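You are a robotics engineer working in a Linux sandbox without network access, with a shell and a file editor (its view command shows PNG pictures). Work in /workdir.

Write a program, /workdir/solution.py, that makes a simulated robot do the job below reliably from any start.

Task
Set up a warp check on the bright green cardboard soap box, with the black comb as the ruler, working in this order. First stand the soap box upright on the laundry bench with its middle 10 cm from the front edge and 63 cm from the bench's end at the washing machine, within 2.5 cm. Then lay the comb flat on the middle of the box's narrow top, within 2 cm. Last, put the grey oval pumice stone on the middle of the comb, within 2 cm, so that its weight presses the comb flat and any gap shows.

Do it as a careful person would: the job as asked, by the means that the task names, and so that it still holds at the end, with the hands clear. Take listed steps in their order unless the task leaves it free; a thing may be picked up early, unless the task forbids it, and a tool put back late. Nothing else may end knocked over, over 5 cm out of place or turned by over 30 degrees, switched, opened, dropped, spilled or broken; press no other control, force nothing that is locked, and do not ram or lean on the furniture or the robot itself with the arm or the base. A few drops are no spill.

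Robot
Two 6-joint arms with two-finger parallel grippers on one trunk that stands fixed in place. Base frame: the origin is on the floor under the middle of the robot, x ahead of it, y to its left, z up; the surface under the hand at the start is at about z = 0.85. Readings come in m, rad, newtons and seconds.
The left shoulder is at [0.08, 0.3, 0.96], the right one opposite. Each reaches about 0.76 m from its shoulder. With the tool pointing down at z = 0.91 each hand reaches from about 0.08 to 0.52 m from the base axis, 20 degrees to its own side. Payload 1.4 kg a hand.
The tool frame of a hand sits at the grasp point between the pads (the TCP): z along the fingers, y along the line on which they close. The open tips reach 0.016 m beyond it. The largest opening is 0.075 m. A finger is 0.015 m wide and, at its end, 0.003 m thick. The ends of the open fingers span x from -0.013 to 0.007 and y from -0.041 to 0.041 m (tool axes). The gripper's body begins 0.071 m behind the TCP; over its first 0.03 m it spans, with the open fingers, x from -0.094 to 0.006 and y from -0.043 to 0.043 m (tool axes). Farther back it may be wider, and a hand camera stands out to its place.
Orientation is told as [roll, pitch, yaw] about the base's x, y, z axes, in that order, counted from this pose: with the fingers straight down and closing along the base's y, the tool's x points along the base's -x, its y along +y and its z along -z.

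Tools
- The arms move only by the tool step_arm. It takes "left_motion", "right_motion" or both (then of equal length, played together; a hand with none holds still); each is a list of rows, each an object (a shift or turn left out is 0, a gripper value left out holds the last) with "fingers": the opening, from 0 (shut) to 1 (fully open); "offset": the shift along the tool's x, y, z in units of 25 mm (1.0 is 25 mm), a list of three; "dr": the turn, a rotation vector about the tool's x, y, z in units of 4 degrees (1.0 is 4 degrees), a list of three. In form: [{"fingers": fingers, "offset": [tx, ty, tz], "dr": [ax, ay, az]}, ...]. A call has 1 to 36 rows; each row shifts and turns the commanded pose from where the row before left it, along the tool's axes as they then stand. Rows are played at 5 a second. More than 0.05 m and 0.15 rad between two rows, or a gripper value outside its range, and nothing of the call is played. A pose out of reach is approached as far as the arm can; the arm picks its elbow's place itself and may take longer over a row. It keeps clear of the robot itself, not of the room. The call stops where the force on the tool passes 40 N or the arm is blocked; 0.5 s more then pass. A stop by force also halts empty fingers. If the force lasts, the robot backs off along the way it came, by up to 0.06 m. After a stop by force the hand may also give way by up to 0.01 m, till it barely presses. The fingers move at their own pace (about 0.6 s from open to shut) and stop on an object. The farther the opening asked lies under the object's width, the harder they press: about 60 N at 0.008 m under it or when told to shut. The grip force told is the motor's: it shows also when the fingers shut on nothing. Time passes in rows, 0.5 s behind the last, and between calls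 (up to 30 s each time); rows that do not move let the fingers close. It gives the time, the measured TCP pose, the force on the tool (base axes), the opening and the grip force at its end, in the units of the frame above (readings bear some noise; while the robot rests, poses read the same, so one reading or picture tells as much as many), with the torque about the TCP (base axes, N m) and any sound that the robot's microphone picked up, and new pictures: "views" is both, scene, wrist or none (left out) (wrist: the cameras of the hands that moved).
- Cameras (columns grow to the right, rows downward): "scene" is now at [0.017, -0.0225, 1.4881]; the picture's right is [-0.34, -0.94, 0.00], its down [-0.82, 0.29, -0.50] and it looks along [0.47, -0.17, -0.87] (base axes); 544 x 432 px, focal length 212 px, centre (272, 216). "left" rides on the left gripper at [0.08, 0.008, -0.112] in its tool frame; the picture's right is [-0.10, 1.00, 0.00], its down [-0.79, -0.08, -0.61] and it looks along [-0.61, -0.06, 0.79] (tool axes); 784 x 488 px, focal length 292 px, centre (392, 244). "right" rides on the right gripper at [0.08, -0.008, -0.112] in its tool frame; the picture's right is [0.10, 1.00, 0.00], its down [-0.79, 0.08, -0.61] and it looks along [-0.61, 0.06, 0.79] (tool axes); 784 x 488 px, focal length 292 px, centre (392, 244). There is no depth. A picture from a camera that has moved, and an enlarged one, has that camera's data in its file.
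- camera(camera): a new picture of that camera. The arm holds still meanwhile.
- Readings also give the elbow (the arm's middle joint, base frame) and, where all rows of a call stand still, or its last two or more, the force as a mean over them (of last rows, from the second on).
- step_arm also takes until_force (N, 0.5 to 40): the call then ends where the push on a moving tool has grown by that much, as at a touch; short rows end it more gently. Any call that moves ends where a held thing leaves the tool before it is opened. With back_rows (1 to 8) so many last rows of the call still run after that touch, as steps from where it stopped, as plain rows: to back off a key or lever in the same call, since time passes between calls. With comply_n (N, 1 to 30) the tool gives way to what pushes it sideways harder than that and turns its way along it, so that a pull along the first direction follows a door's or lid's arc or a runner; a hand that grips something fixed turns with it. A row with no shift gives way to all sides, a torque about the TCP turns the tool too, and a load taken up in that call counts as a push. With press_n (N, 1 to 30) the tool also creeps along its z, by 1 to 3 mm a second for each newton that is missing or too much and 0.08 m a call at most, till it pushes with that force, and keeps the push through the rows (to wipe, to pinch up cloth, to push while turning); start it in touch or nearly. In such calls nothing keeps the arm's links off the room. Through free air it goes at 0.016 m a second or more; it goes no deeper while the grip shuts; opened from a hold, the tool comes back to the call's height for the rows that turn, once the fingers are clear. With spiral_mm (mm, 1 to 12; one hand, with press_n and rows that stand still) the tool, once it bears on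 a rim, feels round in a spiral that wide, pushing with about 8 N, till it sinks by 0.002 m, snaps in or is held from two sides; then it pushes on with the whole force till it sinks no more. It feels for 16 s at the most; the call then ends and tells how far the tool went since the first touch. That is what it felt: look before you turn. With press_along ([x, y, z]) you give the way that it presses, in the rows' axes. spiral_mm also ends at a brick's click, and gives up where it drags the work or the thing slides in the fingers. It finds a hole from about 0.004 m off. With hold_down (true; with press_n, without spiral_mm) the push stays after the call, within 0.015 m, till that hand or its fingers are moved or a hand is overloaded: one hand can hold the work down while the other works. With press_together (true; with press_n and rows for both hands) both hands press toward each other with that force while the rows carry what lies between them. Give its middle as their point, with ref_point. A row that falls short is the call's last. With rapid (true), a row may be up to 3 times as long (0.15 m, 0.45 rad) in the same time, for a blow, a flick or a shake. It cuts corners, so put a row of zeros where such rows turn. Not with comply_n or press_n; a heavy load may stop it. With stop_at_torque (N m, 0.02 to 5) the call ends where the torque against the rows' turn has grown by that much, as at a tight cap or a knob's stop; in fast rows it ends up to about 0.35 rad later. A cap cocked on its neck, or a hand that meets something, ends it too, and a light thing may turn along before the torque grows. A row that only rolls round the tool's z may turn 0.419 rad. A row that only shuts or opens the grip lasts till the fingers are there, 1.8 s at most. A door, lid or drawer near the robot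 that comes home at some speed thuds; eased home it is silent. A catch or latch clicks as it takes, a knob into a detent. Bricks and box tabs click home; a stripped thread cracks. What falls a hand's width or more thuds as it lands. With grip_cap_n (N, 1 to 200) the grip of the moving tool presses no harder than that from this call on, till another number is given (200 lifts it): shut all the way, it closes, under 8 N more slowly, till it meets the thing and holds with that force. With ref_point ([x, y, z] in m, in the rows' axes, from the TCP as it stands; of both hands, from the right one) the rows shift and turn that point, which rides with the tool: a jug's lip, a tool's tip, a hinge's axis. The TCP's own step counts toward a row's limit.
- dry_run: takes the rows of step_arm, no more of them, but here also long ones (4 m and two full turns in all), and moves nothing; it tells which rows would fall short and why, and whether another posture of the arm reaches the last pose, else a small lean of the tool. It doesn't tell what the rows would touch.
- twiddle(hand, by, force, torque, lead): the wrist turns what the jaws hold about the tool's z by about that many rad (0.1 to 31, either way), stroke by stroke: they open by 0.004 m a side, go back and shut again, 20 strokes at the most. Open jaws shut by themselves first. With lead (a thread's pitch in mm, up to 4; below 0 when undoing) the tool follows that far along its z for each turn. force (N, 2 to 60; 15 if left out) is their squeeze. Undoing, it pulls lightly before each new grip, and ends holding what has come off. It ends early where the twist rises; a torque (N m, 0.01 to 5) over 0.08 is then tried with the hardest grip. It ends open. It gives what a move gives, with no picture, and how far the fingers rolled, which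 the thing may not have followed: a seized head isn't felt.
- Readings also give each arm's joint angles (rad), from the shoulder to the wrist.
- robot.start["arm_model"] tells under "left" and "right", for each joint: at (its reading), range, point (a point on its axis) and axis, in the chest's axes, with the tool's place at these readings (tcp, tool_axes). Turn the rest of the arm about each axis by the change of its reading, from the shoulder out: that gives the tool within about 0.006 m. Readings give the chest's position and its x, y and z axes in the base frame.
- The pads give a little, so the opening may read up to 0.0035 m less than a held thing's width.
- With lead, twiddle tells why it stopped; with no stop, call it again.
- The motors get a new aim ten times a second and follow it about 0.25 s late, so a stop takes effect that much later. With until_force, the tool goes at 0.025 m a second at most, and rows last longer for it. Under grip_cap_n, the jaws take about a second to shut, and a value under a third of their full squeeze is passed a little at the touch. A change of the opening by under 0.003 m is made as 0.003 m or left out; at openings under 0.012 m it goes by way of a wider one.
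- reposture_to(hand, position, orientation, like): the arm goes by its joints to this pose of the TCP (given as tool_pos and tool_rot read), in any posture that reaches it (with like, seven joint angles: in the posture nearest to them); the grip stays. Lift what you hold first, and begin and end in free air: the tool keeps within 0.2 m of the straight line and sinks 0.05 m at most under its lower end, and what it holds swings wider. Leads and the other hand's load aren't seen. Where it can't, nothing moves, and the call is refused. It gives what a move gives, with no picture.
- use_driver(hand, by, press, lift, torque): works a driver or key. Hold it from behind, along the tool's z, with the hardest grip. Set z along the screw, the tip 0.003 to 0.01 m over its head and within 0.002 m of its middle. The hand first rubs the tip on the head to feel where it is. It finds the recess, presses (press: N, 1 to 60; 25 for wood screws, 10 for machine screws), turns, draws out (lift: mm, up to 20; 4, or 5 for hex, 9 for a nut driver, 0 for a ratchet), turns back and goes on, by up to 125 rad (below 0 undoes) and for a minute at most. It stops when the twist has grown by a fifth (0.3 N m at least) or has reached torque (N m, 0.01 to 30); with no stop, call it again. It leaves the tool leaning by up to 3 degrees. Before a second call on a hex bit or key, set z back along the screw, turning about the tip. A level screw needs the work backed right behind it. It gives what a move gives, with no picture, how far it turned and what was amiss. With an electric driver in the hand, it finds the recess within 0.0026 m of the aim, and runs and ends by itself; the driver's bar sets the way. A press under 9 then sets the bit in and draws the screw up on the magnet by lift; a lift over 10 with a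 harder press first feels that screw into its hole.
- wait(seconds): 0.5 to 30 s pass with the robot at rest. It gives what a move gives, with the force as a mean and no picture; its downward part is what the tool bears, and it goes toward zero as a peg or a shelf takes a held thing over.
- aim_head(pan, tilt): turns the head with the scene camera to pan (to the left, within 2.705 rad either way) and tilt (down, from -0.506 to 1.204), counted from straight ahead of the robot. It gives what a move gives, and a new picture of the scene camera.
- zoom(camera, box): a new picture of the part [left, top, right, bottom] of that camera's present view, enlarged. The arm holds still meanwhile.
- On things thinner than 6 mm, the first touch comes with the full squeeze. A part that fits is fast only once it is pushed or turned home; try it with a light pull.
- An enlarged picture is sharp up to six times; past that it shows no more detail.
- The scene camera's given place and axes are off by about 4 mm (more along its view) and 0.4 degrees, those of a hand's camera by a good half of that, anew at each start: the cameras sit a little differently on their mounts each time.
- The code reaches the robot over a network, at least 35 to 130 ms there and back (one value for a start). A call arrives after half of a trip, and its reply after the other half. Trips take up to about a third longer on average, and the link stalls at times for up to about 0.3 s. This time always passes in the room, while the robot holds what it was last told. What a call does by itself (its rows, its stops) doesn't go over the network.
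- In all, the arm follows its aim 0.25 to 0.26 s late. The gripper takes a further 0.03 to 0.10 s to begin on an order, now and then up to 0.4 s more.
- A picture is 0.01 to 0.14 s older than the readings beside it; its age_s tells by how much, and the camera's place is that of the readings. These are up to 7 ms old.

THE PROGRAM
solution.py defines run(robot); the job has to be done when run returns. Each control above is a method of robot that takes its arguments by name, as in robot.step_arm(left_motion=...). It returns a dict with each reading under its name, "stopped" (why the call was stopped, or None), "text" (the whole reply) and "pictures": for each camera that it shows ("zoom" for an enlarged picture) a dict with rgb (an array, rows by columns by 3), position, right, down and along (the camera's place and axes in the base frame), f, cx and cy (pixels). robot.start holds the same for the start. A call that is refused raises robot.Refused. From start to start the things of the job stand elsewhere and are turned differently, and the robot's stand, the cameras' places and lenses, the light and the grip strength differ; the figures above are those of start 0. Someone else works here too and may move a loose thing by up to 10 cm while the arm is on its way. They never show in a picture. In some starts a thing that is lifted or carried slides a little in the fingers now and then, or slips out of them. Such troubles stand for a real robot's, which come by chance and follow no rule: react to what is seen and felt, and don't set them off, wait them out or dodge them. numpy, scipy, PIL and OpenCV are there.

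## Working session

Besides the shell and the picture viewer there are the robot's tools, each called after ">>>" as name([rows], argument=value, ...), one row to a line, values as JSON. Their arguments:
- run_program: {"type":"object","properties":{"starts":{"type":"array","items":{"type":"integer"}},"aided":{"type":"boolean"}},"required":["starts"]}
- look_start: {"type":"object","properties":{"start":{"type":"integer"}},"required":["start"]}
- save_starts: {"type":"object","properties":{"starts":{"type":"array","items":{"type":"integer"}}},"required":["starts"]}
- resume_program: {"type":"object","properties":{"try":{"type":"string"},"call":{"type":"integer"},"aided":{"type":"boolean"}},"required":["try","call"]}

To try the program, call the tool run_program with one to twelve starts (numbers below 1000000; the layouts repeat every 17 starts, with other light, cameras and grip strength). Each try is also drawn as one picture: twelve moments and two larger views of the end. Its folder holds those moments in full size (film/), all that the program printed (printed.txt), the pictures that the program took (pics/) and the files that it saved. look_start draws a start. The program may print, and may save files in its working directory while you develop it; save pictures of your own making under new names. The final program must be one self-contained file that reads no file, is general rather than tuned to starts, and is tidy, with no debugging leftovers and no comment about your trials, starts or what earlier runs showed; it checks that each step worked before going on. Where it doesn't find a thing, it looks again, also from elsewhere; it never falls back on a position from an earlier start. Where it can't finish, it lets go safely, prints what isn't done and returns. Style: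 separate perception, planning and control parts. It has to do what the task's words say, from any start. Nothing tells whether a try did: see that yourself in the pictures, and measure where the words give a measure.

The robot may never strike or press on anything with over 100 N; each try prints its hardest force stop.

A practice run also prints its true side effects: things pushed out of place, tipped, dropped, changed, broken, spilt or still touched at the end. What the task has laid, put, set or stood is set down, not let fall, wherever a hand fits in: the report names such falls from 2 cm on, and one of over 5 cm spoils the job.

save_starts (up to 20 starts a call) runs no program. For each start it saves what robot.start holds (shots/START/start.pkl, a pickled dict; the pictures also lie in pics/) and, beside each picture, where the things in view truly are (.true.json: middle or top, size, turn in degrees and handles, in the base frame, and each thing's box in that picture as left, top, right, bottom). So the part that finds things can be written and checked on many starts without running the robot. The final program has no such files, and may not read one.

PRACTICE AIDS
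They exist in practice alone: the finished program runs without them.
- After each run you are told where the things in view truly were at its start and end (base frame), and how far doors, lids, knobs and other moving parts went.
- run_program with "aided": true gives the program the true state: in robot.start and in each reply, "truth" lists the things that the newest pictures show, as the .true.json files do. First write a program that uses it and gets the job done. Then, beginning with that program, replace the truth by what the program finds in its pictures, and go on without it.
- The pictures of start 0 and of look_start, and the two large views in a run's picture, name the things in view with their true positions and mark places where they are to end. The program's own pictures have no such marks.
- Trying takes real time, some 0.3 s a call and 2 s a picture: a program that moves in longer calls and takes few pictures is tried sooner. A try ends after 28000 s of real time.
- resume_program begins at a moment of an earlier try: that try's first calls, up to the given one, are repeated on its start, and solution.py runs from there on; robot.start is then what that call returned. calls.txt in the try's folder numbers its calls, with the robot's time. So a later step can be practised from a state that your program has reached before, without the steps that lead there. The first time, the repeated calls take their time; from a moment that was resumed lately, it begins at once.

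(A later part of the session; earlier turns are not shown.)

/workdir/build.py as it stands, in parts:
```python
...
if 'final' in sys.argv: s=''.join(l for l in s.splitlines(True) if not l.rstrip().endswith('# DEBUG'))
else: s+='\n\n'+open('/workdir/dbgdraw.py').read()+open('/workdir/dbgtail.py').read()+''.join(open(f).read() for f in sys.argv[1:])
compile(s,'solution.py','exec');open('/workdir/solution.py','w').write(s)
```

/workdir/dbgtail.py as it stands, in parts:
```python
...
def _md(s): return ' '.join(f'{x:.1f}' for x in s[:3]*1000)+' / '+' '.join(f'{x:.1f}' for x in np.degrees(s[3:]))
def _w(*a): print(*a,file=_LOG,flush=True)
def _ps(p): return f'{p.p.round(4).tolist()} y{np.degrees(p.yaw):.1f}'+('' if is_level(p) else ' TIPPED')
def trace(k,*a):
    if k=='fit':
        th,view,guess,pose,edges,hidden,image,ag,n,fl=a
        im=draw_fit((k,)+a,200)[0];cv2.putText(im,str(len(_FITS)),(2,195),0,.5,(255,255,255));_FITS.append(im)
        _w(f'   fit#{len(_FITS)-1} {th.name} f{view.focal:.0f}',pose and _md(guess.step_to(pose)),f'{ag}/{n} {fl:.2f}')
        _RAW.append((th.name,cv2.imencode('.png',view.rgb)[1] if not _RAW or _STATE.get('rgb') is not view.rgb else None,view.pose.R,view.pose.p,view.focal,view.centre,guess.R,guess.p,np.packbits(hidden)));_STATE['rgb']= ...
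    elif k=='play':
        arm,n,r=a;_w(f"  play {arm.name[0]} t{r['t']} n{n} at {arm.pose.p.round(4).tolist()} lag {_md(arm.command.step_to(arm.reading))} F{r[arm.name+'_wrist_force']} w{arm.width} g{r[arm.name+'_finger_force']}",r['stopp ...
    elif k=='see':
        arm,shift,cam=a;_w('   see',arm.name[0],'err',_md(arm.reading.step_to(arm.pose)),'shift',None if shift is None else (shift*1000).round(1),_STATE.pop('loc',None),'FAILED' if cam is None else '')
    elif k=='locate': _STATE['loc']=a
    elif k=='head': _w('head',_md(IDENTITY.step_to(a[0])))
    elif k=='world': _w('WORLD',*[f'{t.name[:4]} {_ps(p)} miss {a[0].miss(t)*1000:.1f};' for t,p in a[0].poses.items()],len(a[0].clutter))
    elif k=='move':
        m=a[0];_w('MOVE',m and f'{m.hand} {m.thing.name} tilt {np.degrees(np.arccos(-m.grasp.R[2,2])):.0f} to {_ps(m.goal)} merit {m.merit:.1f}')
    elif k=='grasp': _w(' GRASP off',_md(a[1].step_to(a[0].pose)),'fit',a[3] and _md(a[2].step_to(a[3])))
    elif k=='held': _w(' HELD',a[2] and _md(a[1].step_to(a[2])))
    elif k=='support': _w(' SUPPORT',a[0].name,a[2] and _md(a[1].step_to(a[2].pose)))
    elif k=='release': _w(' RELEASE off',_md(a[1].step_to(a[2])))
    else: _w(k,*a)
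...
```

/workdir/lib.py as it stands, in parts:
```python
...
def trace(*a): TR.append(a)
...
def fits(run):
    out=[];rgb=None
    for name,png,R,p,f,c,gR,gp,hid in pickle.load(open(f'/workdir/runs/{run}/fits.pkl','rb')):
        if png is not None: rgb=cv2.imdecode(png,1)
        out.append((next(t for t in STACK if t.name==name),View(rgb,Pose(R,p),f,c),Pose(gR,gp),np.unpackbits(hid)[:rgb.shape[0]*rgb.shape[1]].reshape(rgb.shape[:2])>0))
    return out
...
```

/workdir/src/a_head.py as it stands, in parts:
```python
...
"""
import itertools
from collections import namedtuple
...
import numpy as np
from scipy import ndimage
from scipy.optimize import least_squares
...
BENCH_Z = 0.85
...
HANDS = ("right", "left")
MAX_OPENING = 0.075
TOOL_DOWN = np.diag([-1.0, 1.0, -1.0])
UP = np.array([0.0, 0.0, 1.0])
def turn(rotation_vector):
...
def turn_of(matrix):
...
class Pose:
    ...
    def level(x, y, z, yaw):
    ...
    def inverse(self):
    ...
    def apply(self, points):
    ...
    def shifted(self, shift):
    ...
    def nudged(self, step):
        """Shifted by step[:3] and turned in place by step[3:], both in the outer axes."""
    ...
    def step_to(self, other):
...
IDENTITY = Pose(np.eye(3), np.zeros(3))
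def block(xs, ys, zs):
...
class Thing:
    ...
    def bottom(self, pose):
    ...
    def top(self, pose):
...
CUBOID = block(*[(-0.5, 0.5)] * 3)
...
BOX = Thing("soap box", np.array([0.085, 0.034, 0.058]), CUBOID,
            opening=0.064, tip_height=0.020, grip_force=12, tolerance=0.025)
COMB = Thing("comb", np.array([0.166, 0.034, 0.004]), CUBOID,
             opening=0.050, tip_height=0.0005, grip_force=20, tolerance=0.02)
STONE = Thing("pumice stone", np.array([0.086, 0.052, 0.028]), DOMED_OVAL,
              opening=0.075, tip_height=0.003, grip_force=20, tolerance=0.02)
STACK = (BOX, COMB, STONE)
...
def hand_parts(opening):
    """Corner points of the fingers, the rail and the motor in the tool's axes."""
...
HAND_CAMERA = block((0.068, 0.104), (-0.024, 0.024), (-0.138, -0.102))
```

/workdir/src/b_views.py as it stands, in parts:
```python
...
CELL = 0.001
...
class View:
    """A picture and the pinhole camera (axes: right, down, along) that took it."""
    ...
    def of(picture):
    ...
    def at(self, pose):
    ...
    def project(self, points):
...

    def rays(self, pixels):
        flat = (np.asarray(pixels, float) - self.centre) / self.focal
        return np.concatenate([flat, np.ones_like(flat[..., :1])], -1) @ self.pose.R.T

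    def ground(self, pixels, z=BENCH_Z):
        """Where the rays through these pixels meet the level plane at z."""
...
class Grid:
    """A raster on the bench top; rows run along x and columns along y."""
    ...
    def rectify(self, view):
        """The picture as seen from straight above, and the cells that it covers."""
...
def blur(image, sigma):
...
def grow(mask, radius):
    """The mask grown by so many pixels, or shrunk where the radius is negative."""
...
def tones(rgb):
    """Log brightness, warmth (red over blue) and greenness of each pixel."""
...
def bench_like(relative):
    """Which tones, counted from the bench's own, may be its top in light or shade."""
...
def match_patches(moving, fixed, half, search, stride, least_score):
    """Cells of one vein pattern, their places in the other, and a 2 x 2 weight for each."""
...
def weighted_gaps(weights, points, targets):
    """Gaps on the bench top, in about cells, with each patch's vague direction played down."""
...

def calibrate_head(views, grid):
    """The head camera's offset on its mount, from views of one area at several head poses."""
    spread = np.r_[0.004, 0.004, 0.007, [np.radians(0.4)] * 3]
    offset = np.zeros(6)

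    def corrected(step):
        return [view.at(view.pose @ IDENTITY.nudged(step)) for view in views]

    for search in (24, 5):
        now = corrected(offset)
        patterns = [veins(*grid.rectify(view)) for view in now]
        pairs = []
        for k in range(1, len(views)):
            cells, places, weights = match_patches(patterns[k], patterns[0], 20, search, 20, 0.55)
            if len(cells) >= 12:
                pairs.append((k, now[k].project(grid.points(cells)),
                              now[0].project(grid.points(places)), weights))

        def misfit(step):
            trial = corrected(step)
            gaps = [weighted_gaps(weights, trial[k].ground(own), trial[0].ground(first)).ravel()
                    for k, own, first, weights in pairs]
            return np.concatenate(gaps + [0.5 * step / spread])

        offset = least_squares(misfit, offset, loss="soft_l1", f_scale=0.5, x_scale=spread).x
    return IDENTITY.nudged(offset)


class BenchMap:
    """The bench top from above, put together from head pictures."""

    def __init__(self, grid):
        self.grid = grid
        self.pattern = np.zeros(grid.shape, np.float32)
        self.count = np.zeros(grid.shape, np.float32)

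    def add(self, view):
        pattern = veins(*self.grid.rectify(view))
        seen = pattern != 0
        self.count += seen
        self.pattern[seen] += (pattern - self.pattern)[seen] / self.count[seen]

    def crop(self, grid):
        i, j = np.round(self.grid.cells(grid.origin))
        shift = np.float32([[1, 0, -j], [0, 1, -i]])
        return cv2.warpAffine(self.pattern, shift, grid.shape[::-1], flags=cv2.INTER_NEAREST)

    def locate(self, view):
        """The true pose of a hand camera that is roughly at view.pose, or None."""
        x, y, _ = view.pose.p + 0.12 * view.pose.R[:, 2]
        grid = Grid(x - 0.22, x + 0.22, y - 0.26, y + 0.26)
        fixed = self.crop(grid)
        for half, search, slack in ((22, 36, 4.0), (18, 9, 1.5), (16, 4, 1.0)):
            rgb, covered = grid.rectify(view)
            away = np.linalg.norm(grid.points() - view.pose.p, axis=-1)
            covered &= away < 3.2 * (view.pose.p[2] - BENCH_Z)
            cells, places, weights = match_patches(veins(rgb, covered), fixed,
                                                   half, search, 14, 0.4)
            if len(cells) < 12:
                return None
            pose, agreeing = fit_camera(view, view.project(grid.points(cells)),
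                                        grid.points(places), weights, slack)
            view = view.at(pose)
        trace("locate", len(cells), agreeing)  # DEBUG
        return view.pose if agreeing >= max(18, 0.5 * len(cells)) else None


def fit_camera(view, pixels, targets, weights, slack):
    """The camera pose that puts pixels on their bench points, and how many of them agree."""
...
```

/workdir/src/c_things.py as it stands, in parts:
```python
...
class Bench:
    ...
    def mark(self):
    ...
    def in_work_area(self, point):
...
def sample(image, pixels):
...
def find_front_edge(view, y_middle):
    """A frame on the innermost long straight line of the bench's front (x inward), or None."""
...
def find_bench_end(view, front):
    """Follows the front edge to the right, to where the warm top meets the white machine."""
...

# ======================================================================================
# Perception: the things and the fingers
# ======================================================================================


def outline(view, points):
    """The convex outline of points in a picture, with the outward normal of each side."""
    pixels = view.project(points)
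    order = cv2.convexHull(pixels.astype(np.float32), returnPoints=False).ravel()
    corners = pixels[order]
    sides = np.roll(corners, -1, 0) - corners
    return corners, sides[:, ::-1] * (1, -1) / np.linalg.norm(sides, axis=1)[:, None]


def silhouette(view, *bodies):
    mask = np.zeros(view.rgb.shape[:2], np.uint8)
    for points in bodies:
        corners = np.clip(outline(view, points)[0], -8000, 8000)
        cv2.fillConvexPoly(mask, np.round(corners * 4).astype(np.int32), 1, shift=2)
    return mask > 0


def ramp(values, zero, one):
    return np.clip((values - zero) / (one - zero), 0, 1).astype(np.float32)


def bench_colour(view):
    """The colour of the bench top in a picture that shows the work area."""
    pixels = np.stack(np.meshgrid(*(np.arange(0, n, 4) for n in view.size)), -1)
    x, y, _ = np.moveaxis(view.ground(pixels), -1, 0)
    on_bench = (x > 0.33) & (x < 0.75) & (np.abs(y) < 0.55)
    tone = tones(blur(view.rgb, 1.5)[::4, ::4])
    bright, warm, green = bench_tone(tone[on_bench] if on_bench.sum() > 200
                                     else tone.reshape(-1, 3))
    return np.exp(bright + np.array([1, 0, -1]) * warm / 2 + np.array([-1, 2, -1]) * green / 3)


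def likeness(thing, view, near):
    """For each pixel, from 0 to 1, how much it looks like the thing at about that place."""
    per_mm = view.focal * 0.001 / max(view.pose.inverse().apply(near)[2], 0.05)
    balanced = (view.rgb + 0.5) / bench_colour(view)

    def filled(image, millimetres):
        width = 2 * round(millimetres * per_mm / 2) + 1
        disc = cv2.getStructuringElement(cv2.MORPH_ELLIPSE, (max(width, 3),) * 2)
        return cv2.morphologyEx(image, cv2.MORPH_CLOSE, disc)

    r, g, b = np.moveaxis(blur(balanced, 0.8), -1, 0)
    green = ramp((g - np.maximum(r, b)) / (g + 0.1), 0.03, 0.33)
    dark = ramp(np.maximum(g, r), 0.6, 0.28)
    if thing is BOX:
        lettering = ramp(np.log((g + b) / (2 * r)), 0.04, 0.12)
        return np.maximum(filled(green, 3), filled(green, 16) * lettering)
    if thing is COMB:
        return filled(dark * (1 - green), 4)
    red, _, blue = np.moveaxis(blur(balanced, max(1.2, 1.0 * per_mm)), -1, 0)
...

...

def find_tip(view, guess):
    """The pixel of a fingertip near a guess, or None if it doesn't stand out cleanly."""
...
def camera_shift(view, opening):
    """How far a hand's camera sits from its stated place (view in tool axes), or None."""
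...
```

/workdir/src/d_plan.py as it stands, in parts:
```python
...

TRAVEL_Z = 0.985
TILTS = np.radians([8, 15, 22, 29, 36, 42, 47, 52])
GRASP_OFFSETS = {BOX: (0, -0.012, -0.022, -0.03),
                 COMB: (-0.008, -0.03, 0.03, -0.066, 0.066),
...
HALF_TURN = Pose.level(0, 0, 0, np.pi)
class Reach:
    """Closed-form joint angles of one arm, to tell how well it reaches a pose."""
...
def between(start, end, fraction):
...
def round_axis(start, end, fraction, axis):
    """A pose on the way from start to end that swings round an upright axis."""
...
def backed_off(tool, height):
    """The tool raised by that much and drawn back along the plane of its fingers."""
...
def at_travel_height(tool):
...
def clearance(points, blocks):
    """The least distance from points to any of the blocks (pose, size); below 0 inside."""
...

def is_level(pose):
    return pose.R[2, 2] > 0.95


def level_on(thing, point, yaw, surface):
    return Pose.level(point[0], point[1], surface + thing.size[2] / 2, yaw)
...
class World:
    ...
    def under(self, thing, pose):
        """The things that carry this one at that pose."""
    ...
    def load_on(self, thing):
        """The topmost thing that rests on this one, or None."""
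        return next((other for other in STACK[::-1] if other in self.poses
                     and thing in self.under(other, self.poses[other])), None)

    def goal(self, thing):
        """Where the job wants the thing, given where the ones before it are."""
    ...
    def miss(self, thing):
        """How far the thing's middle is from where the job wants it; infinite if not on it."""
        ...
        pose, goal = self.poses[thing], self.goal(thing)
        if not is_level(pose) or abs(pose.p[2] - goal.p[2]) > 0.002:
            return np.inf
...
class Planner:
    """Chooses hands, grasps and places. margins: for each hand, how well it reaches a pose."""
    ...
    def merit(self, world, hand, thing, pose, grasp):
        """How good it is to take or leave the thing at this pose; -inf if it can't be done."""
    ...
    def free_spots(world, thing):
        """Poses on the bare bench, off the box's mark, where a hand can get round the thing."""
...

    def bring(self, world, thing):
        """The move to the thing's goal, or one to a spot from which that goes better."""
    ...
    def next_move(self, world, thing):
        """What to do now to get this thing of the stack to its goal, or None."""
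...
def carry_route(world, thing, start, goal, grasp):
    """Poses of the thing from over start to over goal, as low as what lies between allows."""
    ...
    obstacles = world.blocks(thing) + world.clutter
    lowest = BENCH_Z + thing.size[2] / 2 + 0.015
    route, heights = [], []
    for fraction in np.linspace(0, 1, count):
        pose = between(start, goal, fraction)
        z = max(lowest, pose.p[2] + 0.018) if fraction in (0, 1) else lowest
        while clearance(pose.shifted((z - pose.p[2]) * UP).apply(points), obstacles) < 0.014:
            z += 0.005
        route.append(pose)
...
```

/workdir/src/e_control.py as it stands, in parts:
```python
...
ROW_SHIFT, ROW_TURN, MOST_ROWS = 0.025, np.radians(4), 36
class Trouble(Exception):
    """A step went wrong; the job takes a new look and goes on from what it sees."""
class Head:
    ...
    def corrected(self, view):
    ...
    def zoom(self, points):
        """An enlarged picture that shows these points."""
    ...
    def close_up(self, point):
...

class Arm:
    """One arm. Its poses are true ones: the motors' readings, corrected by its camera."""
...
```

View /workdir/v/a.png

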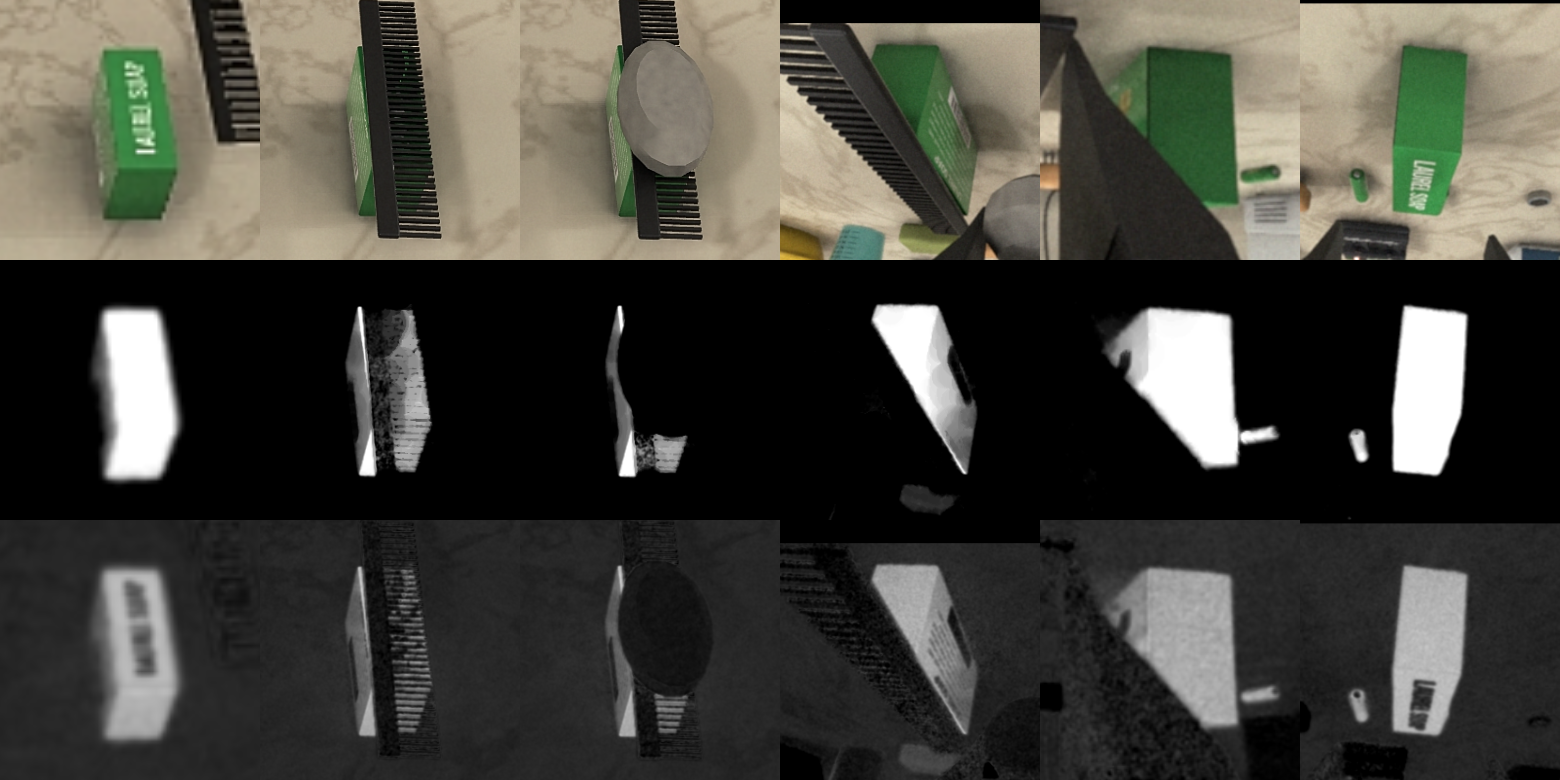

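```bash
cd /workdir && cp -r src src_v1 && cat > ed.py <<'EOF'
def sub(f,a,b):
    f='/workdir/src/'+f
    s=open(f).read(); assert s.count(a)==1,(f,a,s.count(a)); open(f,'w').write(s.replace(a,b))
def cut(f,a,b,new):
    f='/workdir/src/'+f
    s=open(f).read(); assert s.count(a)==1,(f,a,s.count(a)); i=s.index(a); j=s.index(b,i) if b else len(s); open(f,'w').write(s[:i]+new+s[j:])
EOF
python3 - <<'EOF'
from ed import *
sub('a_head.py','from scipy import ndimage','from scipy import linalg, ndimage')
f='b_views.py'
sub(f,'''    def rays(self, pixels):''','''    def scale(self, point):
        """Pixels to the metre at that point."""
        return self.focal / max(self.pose.inverse().apply(point)[2], 0.05)

    def rays(self, pixels):''')
cut(f,'class BenchMap:',None,'''class BenchMap:
    """The bench top from above, put together from head pictures."""

    def __init__(self, bench):
        self.bench = bench
        self.grid = Grid(0.15, 0.9, -0.8, 0.7)
        self.pattern = np.zeros(self.grid.shape, np.float32)
        self.count = np.zeros(self.grid.shape, np.float32)

    def veins(self, grid, view):
        """The pattern on the top itself, where the camera doesn't look at it too flatly."""
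        rgb, covered = grid.rectify(view)
        points = grid.points()
        steep = np.linalg.norm(points - view.pose.p, axis=-1) < 3.2 * (view.pose.p[2] - BENCH_Z)
        return veins(rgb, covered & steep & (self.bench.depth(points) > 0.003))

    def add(self, view):
        pattern = self.veins(self.grid, view)
        seen = pattern != 0
        self.count += seen
        self.pattern[seen] += (pattern - self.pattern)[seen] / self.count[seen]

    def crop(self, grid):
        i, j = np.round(self.grid.cells(grid.origin))
        shift = np.float32([[1, 0, -j], [0, 1, -i]])
        return cv2.warpAffine(self.pattern, shift, grid.shape[::-1], flags=cv2.INTER_NEAREST)

    def locate(self, view, doubt):
        """The true pose of a hand camera that is within about doubt of view.pose, or None."""
        guess = view.pose
        x, y, _ = guess.p + 0.12 * guess.R[:, 2]
        grid = Grid(x - 0.22, x + 0.22, y - 0.26, y + 0.26)
        fixed = self.crop(grid)
        for half, search, slack in ((22, 36, 4.0), (18, 9, 1.5), (16, 4, 1.0)):
            if search > 4 and search * CELL > 9 * doubt:
                continue
            cells, places, weights = match_patches(self.veins(grid, view), fixed,
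                                                   half, search, 14, 0.4)
            if len(cells) < 12:
                return None
            pose, agreeing = fit_camera(view.at(guess), doubt, view.project(grid.points(cells)),
                                        grid.points(places), weights, slack)
            view = view.at(pose)
        trace("locate", len(cells), agreeing)  # DEBUG
        return view.pose if agreeing >= max(18, 0.6 * len(cells)) else None


def fit_camera(view, doubt, pixels, targets, weights, slack):
    """The camera pose that puts pixels on their bench points, and how many of them agree."""
    spread = doubt * np.array([1, 1, 1, 5, 5, 5])
    _, keep = cv2.findHomography(view.ground(pixels)[:, :2] / CELL, targets[:, :2] / CELL,
                                 cv2.RANSAC, 2 * slack, maxIters=5000)
    keep = keep.ravel() > 0

    def gaps(step):
        return weighted_gaps(weights, view.at(view.pose.nudged(step)).ground(pixels), targets)

    def misfit(step):
        return np.r_[gaps(step)[keep].ravel() / slack, 0.4 * step / spread]

    step = np.zeros(6)
    for loss in ("soft_l1", "cauchy"):
        step = least_squares(misfit, step, loss=loss, f_scale=0.5, x_scale=spread).x
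    return view.pose.nudged(step), int((np.linalg.norm(gaps(step), axis=1) < slack).sum())


''')
f='c_things.py'
cut(f,'def likeness(','def find_tip(','''def greenness(balanced):
    r, g, b = np.moveaxis(balanced, -1, 0)
    return (g - np.maximum(r, b)) / (g + 0.1)


def likeness(thing, view, near):
    """For each pixel, from 0 to 1, how much it looks like the thing at about that place."""
    per_mm = view.scale(near) * 0.001
    balanced = (view.rgb + 0.5) / bench_colour(view)

    def filled(image, millimetres):
        width = 2 * round(millimetres * per_mm / 2) + 1
        disc = cv2.getStructuringElement(cv2.MORPH_ELLIPSE, (max(width, 3),) * 2)
        return cv2.morphologyEx(image, cv2.MORPH_CLOSE, disc)

    smooth = blur(balanced, 0.8)
    r, g, b = np.moveaxis(smooth, -1, 0)
    if thing is BOX:
        green = ramp(greenness(smooth), 0.03, 0.23)
        lettering = ramp(np.log((g + b) / (2 * r)), 0.04, 0.12)
        return np.maximum(filled(green, 3), filled(green, 16) * lettering)
    not_green = ramp(greenness(smooth), 0.33, 0.03)
    if thing is COMB:
        return filled(ramp(np.maximum(g, r), 0.6, 0.28) * not_green, 4)
    # The stone is only a little cooler in colour than the bench around it.
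    red, _, blue = np.moveaxis(blur(balanced, max(1.2, per_mm)), -1, 0)
    warm = np.log(red / blue)
    plain = (g > 0.6) & (np.abs(warm) < 0.1) & (not_green > 0.8)
    small = [cv2.resize(np.float32(image), None, fx=1 / 8, fy=1 / 8, interpolation=cv2.INTER_AREA)
             for image in (warm * plain, plain)]
    total, count = (blur(image, 5 * per_mm) for image in small)
    warm -= cv2.resize(total / (count + 0.01), tuple(view.size))
    return (ramp(warm, 0, -0.065) * ramp(warm, -0.35, -0.22) * not_green
            * ramp(g, 0.17, 0.26) * ramp(g, 1.15, 1.0))


def edge_points(view, image, hidden, points, reach):
    """Looks across a body's outline, reach metres each way, for the step out of its likeness.

    For the places on the outline that are in sight, it gives the pixel of the best step,
    whether that is a clear one, and the outline's normal.
    """
    corners, normals = outline(view, points)
    scale = view.scale(points.mean(0))
    closed = np.vstack([corners, corners[:1]])
    lengths = np.r_[0, np.linalg.norm(np.diff(closed, axis=0), axis=1).cumsum()]
    stations = (np.arange(120) + 0.5) * lengths[-1] / 120
    places = np.column_stack([np.interp(stations, lengths, axis) for axis in closed.T])
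    normals = normals[np.searchsorted(lengths, stations) - 1]

    span, band = max(3, round(reach * scale)), max(2, round(0.003 * scale))
    offsets = np.arange(-span - band, span + band + 1)
    pixels = places[:, None] + offsets[:, None] * normals[:, None]
    blind = (sample(np.float32(hidden), pixels) > 0) | ((pixels < 0) | (pixels > view.size)).any(-1)
    blind = ndimage.maximum_filter1d(blind, 2 * band + 1)[:, band:-band]
    side = np.arange(1.0, band + 1) / np.arange(1, band + 1).sum()
    steps = ndimage.correlate1d(sample(image, pixels), np.r_[side, 0, -side[::-1]])
    offsets, rows = offsets[band:-band], np.arange(len(places))
    scores = np.where(blind, 0, steps[:, band:-band])
    best = (scores * (1 - 0.3 * (offsets / span) ** 2)).argmax(1)
    before, peak, after = (steps[rows, best + band + k] for k in (-1, 0, 1))
    fine = np.clip((after - before) / np.maximum(2 * (2 * peak - before - after), 1e-6), -1, 1)
    edges = places + (offsets[best] + fine)[:, None] * normals
    in_sight = ~blind[:, span]
    return edges[in_sight], scores[rows, best][in_sight] > 0.3, normals[in_sight]


def outside_by(view, points, pixels):
    """How many pixels each of these lies outside a body's outline."""
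    corners, normals = outline(view, points)
    return (pixels @ normals.T - (corners * normals).sum(1)).max(1)


# How far a guess may be off: three shifts and three turns.
RESTING = np.array([0.02, 0.02, 0, 0, 0, 0.4])
JUST_TAKEN = np.array([0.002, 0.001, 0.002, 0.02, 0.02, 0.05])
SLIDING = np.array([0.01, 0, 0.01, 0, 0.15, 0])

Fit = namedtuple("Fit", "pose support")


def fit_outline(thing, view, guess, spread, covers, reach=0.012, axes=np.eye(3)):
    """The thing's Fit near a guess, from its outline; None if the picture doesn't show it.

    spread tells how far the guess may be shifted along the axes and turned about them; covers
    are the corner points of the bodies that may hide the thing.
    """
    image = likeness(thing, view, guess.p)
    hidden = grow(silhouette(view, *covers), 3)
    inside = silhouette(view, guess.apply(thing.points)) & ~hidden
    if inside.sum() < 30:
        return None
    image = ramp(image, 0, max(np.percentile(image[inside], 65), 0.5))
    pixel = max(1.0, view.scale(guess.p) * 0.001)
    free = np.kron(np.eye(2), axes) @ np.diag(spread)[:, spread > 0]
    amounts = np.zeros(free.shape[1])

    def body(values):
        return guess.nudged(free @ values).apply(thing.points)

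    def misfit(values, pixels):
        return np.r_[outside_by(view, body(values), pixels) / pixel, values]

    for search, loss in ((reach, "soft_l1"), (reach * 0.6, "soft_l1"),
                         (0.004, "cauchy"), (0.003, "cauchy")):
        edges, clear, normals = edge_points(view, image, hidden, body(amounts), search)
        if clear.sum() < 10:
            trace("fit", thing, view, guess, None, edges[clear], hidden, image, 0, len(edges), 0, 0, spread, axes, reach)  # DEBUG
            return None
        amounts = least_squares(misfit, amounts, loss=loss, args=(edges[clear],), max_nfev=25).x
    agrees = clear & (np.abs(outside_by(view, body(amounts), edges)) < 2 * pixel)
    # The share of the outline that agrees, on the sides where it is least.
    least = linalg.eigvalsh(*(n.T @ n + np.eye(2) for n in (normals[agrees], normals)))[0]
    inside = silhouette(view, body(amounts)) & ~hidden
    filled = image[inside].sum() / max(inside.sum(), 1)
    pose = guess.nudged(free @ amounts)
    trace("fit", thing, view, guess, pose, edges[clear], hidden, image, agrees.sum(), len(edges), filled, least, spread, axes, reach)  # DEBUG
    if agrees.sum() < 10 or agrees.mean() < 0.6 or least < 0.45 or filled < 0.7:
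        return None
    return Fit(pose, agrees.mean() * filled)


def best_fit(fits):
    return max(filter(None, fits), key=lambda fit: fit.support, default=None)


def search(thing, view, bench, covers):
    """Rough poses of whatever has the thing's colour and shape, best first.

    It may lie on the bench, or at the height that it has in the stack.
    """
    hidden = silhouette(view, *covers)
    centre = view.ground(view.centre)
    thin = round(0.22 * thing.size[1] * view.scale(centre))
    mask = (likeness(thing, view, centre) > 0.45) & ~hidden
    labels, count = ndimage.label(grow(grow(mask, 1), -1 - thin))
    balanced = view.rgb / bench_colour(view)
    raised = sum(other.size[2] for other in STACK[:STACK.index(thing)])
    found = []
    for label, surface in itertools.product(range(1, count + 1), {BENCH_Z, BENCH_Z + raised}):
        blob = grow(labels == label, thin)
        middle = np.array(ndimage.center_of_mass(blob))[::-1]
        place = view.ground(middle, surface + thing.size[2] / 2)
        colour = np.median(balanced[blob], axis=0)
        if (blob.sum() < 80 or not bench.in_work_area(place)
                or thing is BOX and greenness(colour) < 0.25
                or thing is STONE and colour.mean() < 0.42):
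            continue
        poses = [Pose.level(*place, yaw) for yaw in np.radians(range(-90, 90, 6))]
        models = [silhouette(view, pose.apply(thing.points)) & ~hidden for pose in poses]
        overlaps = np.array([(model & blob).sum() / (model | blob).sum() for model in models])
        peaks = overlaps == ndimage.maximum_filter1d(overlaps, 5, mode="wrap")
        found += [(overlaps[k], poses[k]) for k in np.flatnonzero(peaks & (overlaps > 0.35))]
    trace("search", thing.name, [round(float(f[0]), 2) for f in found])  # DEBUG
    return [pose for _, pose in sorted(found, key=lambda trial: -trial[0])]


def find_clutter(view, bench, known):
    """Blocks (pose, size) round all else that lies on the front part of the bench."""
    grid = Grid(0.2, 0.85, -0.6, 0.55)
    rgb, covered = grid.rectify(view)
    depth = bench.depth(grid.points())
    explained = sample(np.float32(grow(silhouette(view, *known), 5)), view.project(grid.points()))
    other = ~bench_like(tones(blur(rgb, 1.5)) - tones(bench_colour(view)))
    other &= covered & (depth > 0.01) & (depth < 0.42) & (explained == 0)
    contours, _ = cv2.findContours(np.uint8(other), cv2.RETR_EXTERNAL, cv2.CHAIN_APPROX_SIMPLE)
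    blocks = []
    for contour in contours:
        if cv2.contourArea(contour) > 150:
            middle, sides, angle = cv2.minAreaRect(contour[:, 0, ::-1].copy())
            size = np.r_[sides, min(35, *sides)] * CELL
            x, y, z = grid.points(middle)
            blocks.append((Pose.level(x, y, z + size[2] / 2, np.radians(angle)), size))
    return blocks


def looks_bare(view, footprint, covers):
    """Whether the part of a patch of the bench top that is in sight is free of the things."""
    patch = silhouette(view, footprint) & ~grow(silhouette(view, *covers), 8)
    taken = np.max([likeness(thing, view, footprint.mean(0)) for thing in STACK], axis=0) > 0.8
    trace("bare", int(patch.sum()), int((patch & grow(taken, -2)).sum()))  # DEBUG
    return (patch & grow(taken, -2)).sum() < max(0.1 * patch.sum(), 60)


''')

f='d_plan.py'
sub(f,'''def is_level(pose):
    return pose.R[2, 2] > 0.95


''','')
sub(f,"if not is_level(pose) or abs(","if abs(")
sub(f,'''    def bring(self, world, thing):''','''    def refuges(self, world, move, grasp):
        """Where a thing that is in the hand can be left, the nearest to its old place first."""
        spots = [spot @ flip for spot in self.free_spots(world, move.thing)
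                 for flip in (IDENTITY, HALF_TURN)]
        spots = [(self.merit(world, move.hand, move.thing, spot, grasp)
                  - 10 * np.linalg.norm(spot.p - move.start.p), spot) for spot in spots]
        return [spot for merit, spot in sorted(spots, key=lambda s: -s[0]) if merit > -np.inf]

    def bring(self, world, thing):''')
sub(f,"    lowest = BENCH_Z + thing.size[2] / 2 + 0.015\n","    lowest = BENCH_Z + thing.size[2] / 2 + HEADROOM\n")
sub(f,"pose.p[2] + 0.018) if","pose.p[2] + HEADROOM) if")
sub(f,'''        while clearance(pose.shifted((z - pose.p[2]) * UP).apply(points), obstacles) < 0.014:
''','''        while clearance(swept + (z - pose.p[2]) * UP, obstacles) < 0.012:
''')
sub(f,'''        pose = between(start, goal, fraction)
''','''        pose = between(start, goal, fraction)
        swept = pose.apply(points) - (HEADROOM - 0.012) * UP
''')
sub(f,"TRAVEL_Z = 0.985\n","TRAVEL_Z = 0.985\nHEADROOM = 0.023\n")

f='e_control.py'
cut(f,'class Arm:',None,'''Shot = namedtuple("Shot", "view reading width")


class Arm:
    """One arm. Its poses are true ones: the motors' readings, corrected by its camera."""

    def __init__(self, robot, name):
        self.robot, self.name = robot, name
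        self.reach = Reach(robot.start["arm_model"][name], np.array(robot.start["chest position"]))
        self.error = IDENTITY
        self.located_at = None
        self.camera_shifts = []
        self.parked = False
        self.note(robot.start)
        self.command = self.reading

    def note(self, reply):
        axes = Rotation.from_euler("xyz", reply[f"{self.name}_tool_rot"]).as_matrix() @ TOOL_DOWN
        self.reading = Pose(axes, np.array(reply[f"{self.name}_tool_pos"], float))
        self.width = reply[f"{self.name}_grip_width"]
        self.elbow = np.array(reply[f"{self.name}_elbow"], float)
        if self.name in reply["pictures"]:
            view = View.of(reply["pictures"][self.name])
            self.shot = Shot(view.at(self.reading.inverse() @ view.pose), self.reading, self.width)
            shift = camera_shift(self.shot.view, self.width) if self.width > 0.06 else None
            if shift is not None:
                self.camera_shifts.append(shift)
            trace("shift", shift)  # DEBUG

    @property
    def pose(self):
        return self.reading @ self.error

    def margin(self, pose):
        return self.reach.margin(pose @ self.error.inverse())

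    def bodies(self, from_outside=False):
        """The parts of the arm that can hide things from its own camera, or from the head's."""
        parts = [self.pose.apply(part) for part in hand_parts(self.width)]
        if from_outside:
            wrist = self.pose.apply(self.reach.centre_in_tool - (0, 0, self.reach.wrist))
            stalk = np.vstack([HAND_CAMERA, block((-0.02,), (-0.02, 0.02), (-0.17, -0.11))])
            parts.append(self.pose.apply(stalk))
            for ends in ((parts[3].mean(0), wrist), (wrist, self.elbow)):
                parts.append(np.vstack([end + 0.08 * CUBOID for end in ends]))
        return parts

    def see(self, bench_map):
        """Corrects the pose by the last picture. Gives that picture at its true place."""
        view, reading, _ = self.shot
        mount = view.pose.shifted(np.median(self.camera_shifts or [np.zeros(3)], axis=0))
        doubt = 0.015
        if self.located_at is not None:
            doubt = min(doubt, 0.0008 + 0.02 * np.linalg.norm(reading.p - self.located_at))
        camera = bench_map.locate(view.at(reading @ self.error @ mount), doubt)
        if camera is not None:
            error = reading.inverse() @ camera @ mount.inverse()
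            if np.linalg.norm(error.p) < 0.03 and np.linalg.norm(turn_of(error.R)) < 0.25:
                self.error, self.located_at = error, reading.p
        trace("see", self, camera)  # DEBUG
        return view.at(reading @ self.error @ mount)

    def play(self, commands, opening=None, picture=False, **options):
        """Sends commanded poses, one a row, and raises Trouble if the arm is stopped."""
        rows, last = [], self.command
        for command in commands:
            step = IDENTITY.step_to(last.inverse() @ command)
            rows.append({"offset": (step[:3] / ROW_SHIFT).tolist(),
                         "dr": (step[3:] / ROW_TURN).tolist()})
            last = command
        if opening is not None:
            rows[0]["fingers"] = float(np.clip(opening / MAX_OPENING, 0, 1))
        self.parked = False
        for first in range(0, len(rows), MOST_ROWS):
            part = rows[first:first + MOST_ROWS]
            if picture and first + len(part) == len(rows):
                options["views"] = "wrist"
            try:
                reply = self.robot.step_arm(**{f"{self.name}_motion": part}, **options)
            except self.robot.Refused as refusal:
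                raise Trouble(f"the {self.name} arm refused a move: {refusal}") from refusal
            self.note(reply)
            self.command = commands[first + len(part) - 1]
            trace("play", self, len(part), reply)  # DEBUG
            if reply["stopped"]:
                self.command = self.reading
                raise Trouble(f"the {self.name} arm stopped: {reply['stopped']}")

    def follow(self, commands, pace, **options):
        """Goes through commanded poses at up to pace metres a row, easing in and out."""
        corners = [self.command, *commands]
        steps = np.array([a.step_to(b) for a, b in zip(corners, corners[1:])])
        costs = np.maximum(np.linalg.norm(steps[:, :3], axis=1) / pace,
                           np.linalg.norm(steps[:, 3:], axis=1) / min(4 * pace, 0.12))
        marks = np.r_[0, (costs + 1e-6).cumsum()]
        speeds = np.ones(int(marks[-1]) + 3)
        speeds[[0, -1]] = 0.4
        places = np.interp(speeds.cumsum() / speeds.sum() * marks[-1], marks, range(len(marks)))
        legs = np.minimum(places.astype(int), len(steps) - 1)
        rows = [corners[leg].nudged(steps[leg] * (place - leg)) for leg, place in zip(legs, places)]
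        self.play(rows + rows[-1:], **options)

    def move(self, *poses, pace=0.02, **options):
        self.follow([pose @ self.error.inverse() for pose in poses], pace, **options)
        if np.linalg.norm(self.pose.p - poses[-1].p) > 0.03:
            self.command = self.reading
            raise Trouble(f"the {self.name} arm didn't get where it was sent")

    def correct(self, target, **options):
        """Adds what is still missing to the command, which takes up the joints' sag."""
        self.follow([self.command.nudged(self.pose.step_to(target))], 0.012, **options)

    def is_at(self, target, within):
        gap = self.pose.step_to(target)
        return np.linalg.norm(gap[:3]) < within and np.linalg.norm(gap[3:]) < 0.015

    def settle(self, target, within, tries):
        for _ in range(tries):
            if not self.is_at(target, within):
                self.correct(target)

    def hold_still(self, rows=1, **options):
        self.play([self.command] * rows, **options)

    def travel(self, pose, **options):
        """Rises clear of the things, swings round the shoulder and comes down to the pose."""
        ends = [at_travel_height(self.pose), at_travel_height(pose)]
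        swing = [round_axis(*ends, fraction, self.reach.base) for fraction in np.linspace(0, 1, 9)]
        self.move(*swing, pose, pace=0.035, **options)

    def facing(self, heading, distance):
        """A pose at travel height, that far from the shoulder, with the fingers nearly down."""
        frame = Pose.level(*self.reach.base[:2], 0, heading)
        return frame @ Pose(turn([0, -0.15, 0]) @ TOOL_DOWN, np.array([distance, 0, TRAVEL_Z]))

    def park(self):
        """Goes to the robot's side, out of the head's sight of the bench."""
        if not self.parked:
            self.travel(self.facing(np.sign(self.reach.base[1]) * 1.45, 0.22))
            self.parked = True
            if np.linalg.norm(self.command.p - self.reading.p) > 0.007:
                self.command = self.reading


''')
cut('f_job.py','# ======================================================================================\n# The job',None,'''# ======================================================================================
# The job: keeping track of the things
# ======================================================================================


class Lookout:
    """Keeps the world up to date from the head's camera and the hands'."""

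    def __init__(self, head, arms):
        self.head, self.arms = head, arms
        for arm in arms.values():
            arm.move(arm.pose.shifted(0.08 * UP), picture=True)
        self.clear_hands()
        views = self.calibrate_head()
        self.world = World(self.find_bench(), {}, [])
        self.map = BenchMap(self.world.bench)
        head.aim(*Head.FRONT)
        views += [head.zoom(Grid(0.26, 0.74, y, y + 0.42).corners()) for y in (-0.64, -0.25, 0.14)]
        for view in views:
            self.map.add(view)
        for arm in arms.values():
            arm.see(self.map)

    def clear_hands(self):
        for arm in self.arms.values():
            arm.park()

    def calibrate_head(self):
        middle = Grid(0.3, 0.72, -0.3, 0.12)
        views = []
        for pan, tilt in (Head.FRONT, (0.45, 1.2), (0.1, 0.45), (-0.9, 0.7)):
            self.head.aim(pan, tilt)
            views.append(self.head.zoom(middle.corners()))
        self.head.offset = mount_offset(views, middle)
        trace("head", self.head.offset)  # DEBUG
        return [self.head.corrected(view) for view in views]

    def find_bench(self):
        for pan, tilt, y in ((-0.6, 0.8, -0.15), (-0.3, 0.95, 0.0), (-0.9, 0.7, -0.3)):
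            self.head.aim(pan, tilt)
            front = find_front_edge(self.head.zoom(Grid(0.2, 0.55, y - 0.2, y + 0.2).corners()), y)
            if front is not None:
                view = self.head.zoom(front.apply(block((0, 0.35), (-0.4 - y, -1.05 - y), (0,))))
                bench = find_bench_end(view, front)
                if bench is not None:
                    trace("mark", bench.mark, bench.corner.yaw)  # DEBUG
                    return bench
        raise Trouble("the bench's front edge or its end at the washing machine wasn't found")

    def confirm(self, thing, view, pose, covers=()):
        """The thing's Fit if the picture shows it resting near this pose."""
        higher = [place.apply(other.points) for other, place in self.world.poses.items()
                  if other is not thing and other.top(place) > thing.top(pose) + 0.002]
        return fit_outline(thing, view, pose, RESTING, [*covers, *higher])

    def find_by_head(self, thing, overview, guesses):
        for guess in guesses:
            fit = self.confirm(thing, self.head.close_up(guess.p), guess)
            if fit:
                return fit
        return best_fit(self.confirm(thing, self.head.close_up(guess.p), guess)
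                        for guess in search(thing, overview, self.world.bench, ())[:4])

    def find_by_hand(self, thing, guesses):
        """Looks along the bench from in front, beginning where the thing was last."""
        ys = [guess.p[1] + 0.05 for guess in guesses[:1]] + [-0.15, -0.4, 0.15, 0.4]
        for y in ys:
            arm = self.arms["right" if y < 0 else "left"]
            point = np.array([self.world.bench.mark[0] - 0.07, y]) - arm.reach.base[:2]
            arm.travel(arm.facing(np.arctan2(*point[::-1]), min(np.hypot(*point), 0.4)),
                       opening=MAX_OPENING, picture=True)
            view, covers = arm.see(self.map), arm.bodies()
            arm.park()
            fit = best_fit(self.confirm(thing, view, guess, covers) for guess in
                           guesses + search(thing, view, self.world.bench, covers)[:4])
            if fit:
                return fit
        return None

    def look(self):
        """Finds the things afresh, from the top of the stack down, with the hands clear."""
        self.clear_hands()
        world = self.world
        overview = self.head.zoom(Grid(0.28, 0.8, -0.56, 0.5).corners())
        for thing in STACK[::-1]:
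            guesses = world.likely_poses(thing)
            world.poses.pop(thing, None)
            fit = self.find_by_head(thing, overview, guesses) or self.find_by_hand(thing, guesses)
            if fit:
                world.poses[thing] = fit.pose
        known = [pose.apply(thing.points) for thing, pose in world.poses.items()]
        world.clutter = find_clutter(overview, world.bench, known)
        trace("world", world)  # DEBUG

    def follow(self, thing, arm, view, held=()):
        """The thing's pose as the hand's picture shows it, or else the head's camera."""
        pose = self.world.poses[thing]
        fit = (self.confirm(thing, view, pose, [*arm.bodies(), *held])
               or self.confirm(thing, self.head.close_up(pose.p), pose, [*arm.bodies(True), *held]))
        if not fit:
            self.world.clutter.append((pose, thing.size + (0.2, 0.2, 0)))
            raise Trouble(f"the {thing.name} is no longer where it was")
        return fit.pose


# ======================================================================================
# The job: moving one thing
# ======================================================================================


class Transfer:
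    """Carries out one Move, watching the thing all the way."""

    def __init__(self, lookout, planner, move):
        self.lookout, self.world, self.planner = lookout, lookout.world, planner
        self.move, self.thing, self.arm = move, move.thing, lookout.arms[move.hand]
        # The thing's pose in the tool's axes: as it was taken, and as the camera makes it out.
        self.hold = self.image = None

    def run(self):
        try:
            self.pick()
            self.set_down(self.move.goal)
        except Trouble:
            self.put_back()
            raise

    @property
    def pose(self):
        return self.arm.pose @ self.hold

    def holding(self):
        return self.hold is not None and self.arm.width > 0.5 * self.thing.size[1]

    def aim(self):
        """Where the tool has to go to take the thing, by the newest picture."""
        view = self.arm.see(self.lookout.map)
        self.world.poses[self.thing] = self.lookout.follow(self.thing, self.arm, view)
        return self.world.poses[self.thing] @ self.move.grasp

    def pick(self):
        arm, thing = self.arm, self.thing
        above = thing.size[2] - thing.tip_height + 0.012
        self.world.poses[thing] = self.move.start
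        arm.travel(backed_off(self.move.start @ self.move.grasp, above + 0.03),
                   opening=thing.opening, picture=True)
        arm.correct(backed_off(self.aim(), above), picture=True)
        tool = self.aim()
        if not arm.is_at(backed_off(tool, above), 0.003):
            arm.correct(backed_off(tool, above), picture=True)
            tool = self.aim()
        arm.correct(tool.shifted(0.006 * UP), picture=True)
        self.aim()
        arm.settle(tool, 0.0012, tries=3)
        arm.hold_still(7, opening=0, grip_cap_n=thing.grip_force, picture=True)
        if not -0.006 < arm.width - thing.size[1] < 0.004:
            raise Trouble(f"the fingers didn't close on the {thing.name}")
        view = arm.see(self.lookout.map)
        hold = arm.pose.inverse() @ self.world.poses[thing]
        self.hold = hold.shifted([0, -hold.p[1], 0])
        fit = fit_outline(thing, view, self.pose, RESTING / 4, arm.bodies())
        trace("grasp", arm, tool, self.hold, fit and arm.pose.inverse() @ fit.pose)  # DEBUG
        if fit:
            self.hold = arm.pose.inverse() @ fit.pose
        fit = fit_outline(thing, view, self.pose, JUST_TAKEN, arm.bodies(), 0.005, arm.pose.R)
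        self.image = arm.pose.inverse() @ fit.pose if fit else self.hold
        trace("held", arm, self.hold, fit and self.image)  # DEBUG

    def watch(self):
        """Checks by the newest picture that the thing is still held, and how it has slid."""
        arm = self.arm
        if not self.holding():
            raise Trouble(f"the {self.thing.name} slipped out of the fingers")
        view = arm.see(self.lookout.map)

        def fit_from(guess):
            return fit_outline(self.thing, view, arm.pose @ guess, SLIDING, arm.bodies(),
                               0.012, arm.pose.R)

        fit = fit_from(self.image) or best_fit(
            fit_from(self.image.nudged([x, 0, z, 0, pitch, 0])) for x, z, pitch in
            ((0, 0.015, 0), (0.015, 0, 0), (-0.015, 0, 0), (0, 0, 0.35), (0, 0, -0.35)))
        trace("held", arm, self.image, fit and arm.pose.inverse() @ fit.pose)  # DEBUG
        if fit:
            image = arm.pose.inverse() @ fit.pose
            self.hold, self.image = image @ self.image.inverse() @ self.hold, image
        return view

    def carry(self, poses):
        self.arm.move(*[pose @ self.hold.inverse() for pose in poses], picture=True)
        return self.watch()

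    def check_place(self, goal, view):
        """Makes sure that what is to carry the thing is still there, and nothing else."""
        held = [self.pose.apply(self.thing.points)]
        supports = self.world.under(self.thing, goal)
        if supports:
            support = max(supports, key=STACK.index)
            pose = self.lookout.follow(support, self.arm, view, held)
            trace("support", support, self.world.poses[support], pose)  # DEBUG
            if np.linalg.norm(pose.p - self.world.poses[support].p) > 0.008:
                self.world.poses[support] = pose
                raise Trouble(f"the {support.name} has moved")
        else:
            footprint = goal.apply(self.thing.points) * (1, 1, 0) + BENCH_Z * UP
            if not looks_bare(view, footprint, self.arm.bodies() + held):
                self.world.clutter.append((goal, self.thing.size + (0.1, 0.1, 0)))
                raise Trouble(f"something lies where the {self.thing.name} is to go")

    def set_down(self, goal):
        arm, thing = self.arm, self.thing
        route = carry_route(self.world, thing, self.pose, goal, self.hold.inverse())
        beside = next(k for k, pose in enumerate(route)
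                      if np.linalg.norm((pose.p - goal.p)[:2]) < 0.08)
        self.check_place(goal, self.carry(route[:beside + 1]))
        self.carry(route[beside:])
        for height in (0.010, 0.004, 0, 0):
            tool = goal.shifted(height * UP) @ self.hold.inverse()
            if not arm.is_at(tool, 0.002):
                arm.correct(tool, picture=True)
                self.watch()
        trace("release", arm, goal, self.pose)  # DEBUG
        self.world.poses[thing] = goal
        self.let_go()

    def let_go(self):
        arm, thing = self.arm, self.thing
        self.hold = None
        arm.hold_still(3, opening=max(arm.width, thing.size[1]) + 0.012)
        arm.move(backed_off(arm.pose, thing.size[2] - thing.tip_height + 0.015), pace=0.01)

    def put_back(self):
        """Frees the hand after a trouble: what it still holds goes down on the bench."""
        for _ in range(3):
            if self.holding():
                refuges = self.planner.refuges(self.world, self.move, self.hold.inverse())
                with contextlib.suppress(Trouble):
                    return self.set_down(refuges[0] if refuges else self.move.start)
        if self.holding():
            drop = self.thing.bottom(self.pose) - BENCH_Z
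            with contextlib.suppress(Trouble):
                self.arm.correct(self.arm.pose.shifted(-drop * UP), until_force=6)
        return self.let_go()


# ======================================================================================
# The job: the order of the work
# ======================================================================================

MOST_MOVES = 24
STEPS = {BOX: "stand the soap box at its place on the bench",
         COMB: "lay the comb on the box",
         STONE: "put the pumice stone on the comb"}


def next_thing(world):
    """The first thing that isn't well within its tolerance; a loaded one gets more leeway."""
    for thing in STACK:
        if world.miss(thing) > (0.8 if world.load_on(thing) else 0.55) * thing.tolerance:
            return thing
    return None


def build_stack(lookout, planner):
    world = lookout.world
    for _ in range(MOST_MOVES):
        lookout.look()
        thing = next_thing(world)
        if thing is None:
            return
        if thing not in world.poses:
            raise Trouble(f"the {thing.name} wasn't found")
        move = planner.next_move(world, thing)
        trace("move", move)  # DEBUG
        if move is None:
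            raise Trouble(f"no hand can move the {thing.name}")
        try:
            Transfer(lookout, planner, move).run()
        except Trouble as trouble:
            print(f"Looking again: {trouble}.")
    lookout.look()


def run(robot):
    arms = {name: Arm(robot, name) for name in HANDS}
    lookout = None
    try:
        lookout = Lookout(Head(robot), arms)
        build_stack(lookout, Planner({name: arm.margin for name, arm in arms.items()}))
    except Trouble as trouble:
        print(f"Stopping: {trouble}.")
    missing = [step for thing, step in STEPS.items()
               if lookout is None or lookout.world.miss(thing) > thing.tolerance]
    print("Not done: " + "; ".join(missing) + "." if missing else "The warp check is set up.")
''')
sub('b_views.py','def calibrate_head(','def mount_offset(')
sub('a_head.py','import itertools','import contextlib\nimport itertools')
sub('d_plan.py','''    def goal(self, thing):''','''    def likely_poses(self, thing):
        """Where to look first: where the thing was last, and under a raised thing of the stack."""
        poses = [self.poses[thing]] if thing in self.poses else []
        for upper in STACK[STACK.index(thing) + 1:][:1]:
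            pose = self.poses.get(upper)
            if pose is not None and upper.bottom(pose) > BENCH_Z + 0.03:
                poses.append(level_on(thing, pose.p, pose.yaw, upper.bottom(pose) - thing.size[2]))
        return poses

    def goal(self, thing):''')
sub('d_plan.py','''        return next((other for other in STACK[::-1] if other in self.poses
''','''        return next((other for other in STACK[::-1] if other in self.poses and thing in self.poses
''')
sub('e_control.py','Shot = namedtuple("Shot", "view reading width")\n\n\n','')
sub('e_control.py','Shot(view.at(self.reading.inverse() @ view.pose), self.reading, self.width)','view.at(self.reading.inverse() @ view.pose), self.reading')
sub('e_control.py','camera_shift(self.shot.view, self.width)','camera_shift(self.shot[0], self.width)')
sub('e_control.py','view, reading, _ = self.shot','view, reading = self.shot')
s=open('dbgtail.py').read()
s=s.replace("th,view,guess,pose,edges,hidden,image,ag,n,fl=a","th,view,guess,pose,edges,hidden,image,ag,n,fl,least,spread,axes,reach=a;a=a[:10]")
s=s.replace("f'{ag}/{n} {fl:.2f}')","f'{ag}/{n} {fl:.2f} L{least:.2f}','BAD' if ag<10 or ag<.6*n or least<.45 or fl<.7 else '')")
s=s.replace("np.packbits(hidden)))","np.packbits(hidden),spread,axes,reach))")
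s=s.replace("+('' if is_level(p) else ' TIPPED')","")
s=s.replace("arm,shift,cam=a;","arm,cam=a;shift=_STATE.pop('shift',None);").replace("    elif k=='locate'","    elif k=='shift': _STATE['shift']=a[0]\n    elif k=='locate'")
s=s.replace("a[2] and _md(a[1].step_to(a[2].pose))","_md(a[1].step_to(a[2]))")
open('dbgtail.py','w').write(s)
s=open('lib.py').read()
s=s.replace("gR,gp,hid in","gR,gp,hid,*more in").replace("rgb.shape[:2])>0))","rgb.shape[:2])>0,*more))")
open('lib.py','w').write(s)
EOF
python3 build.py
```

```text
(no output)
```

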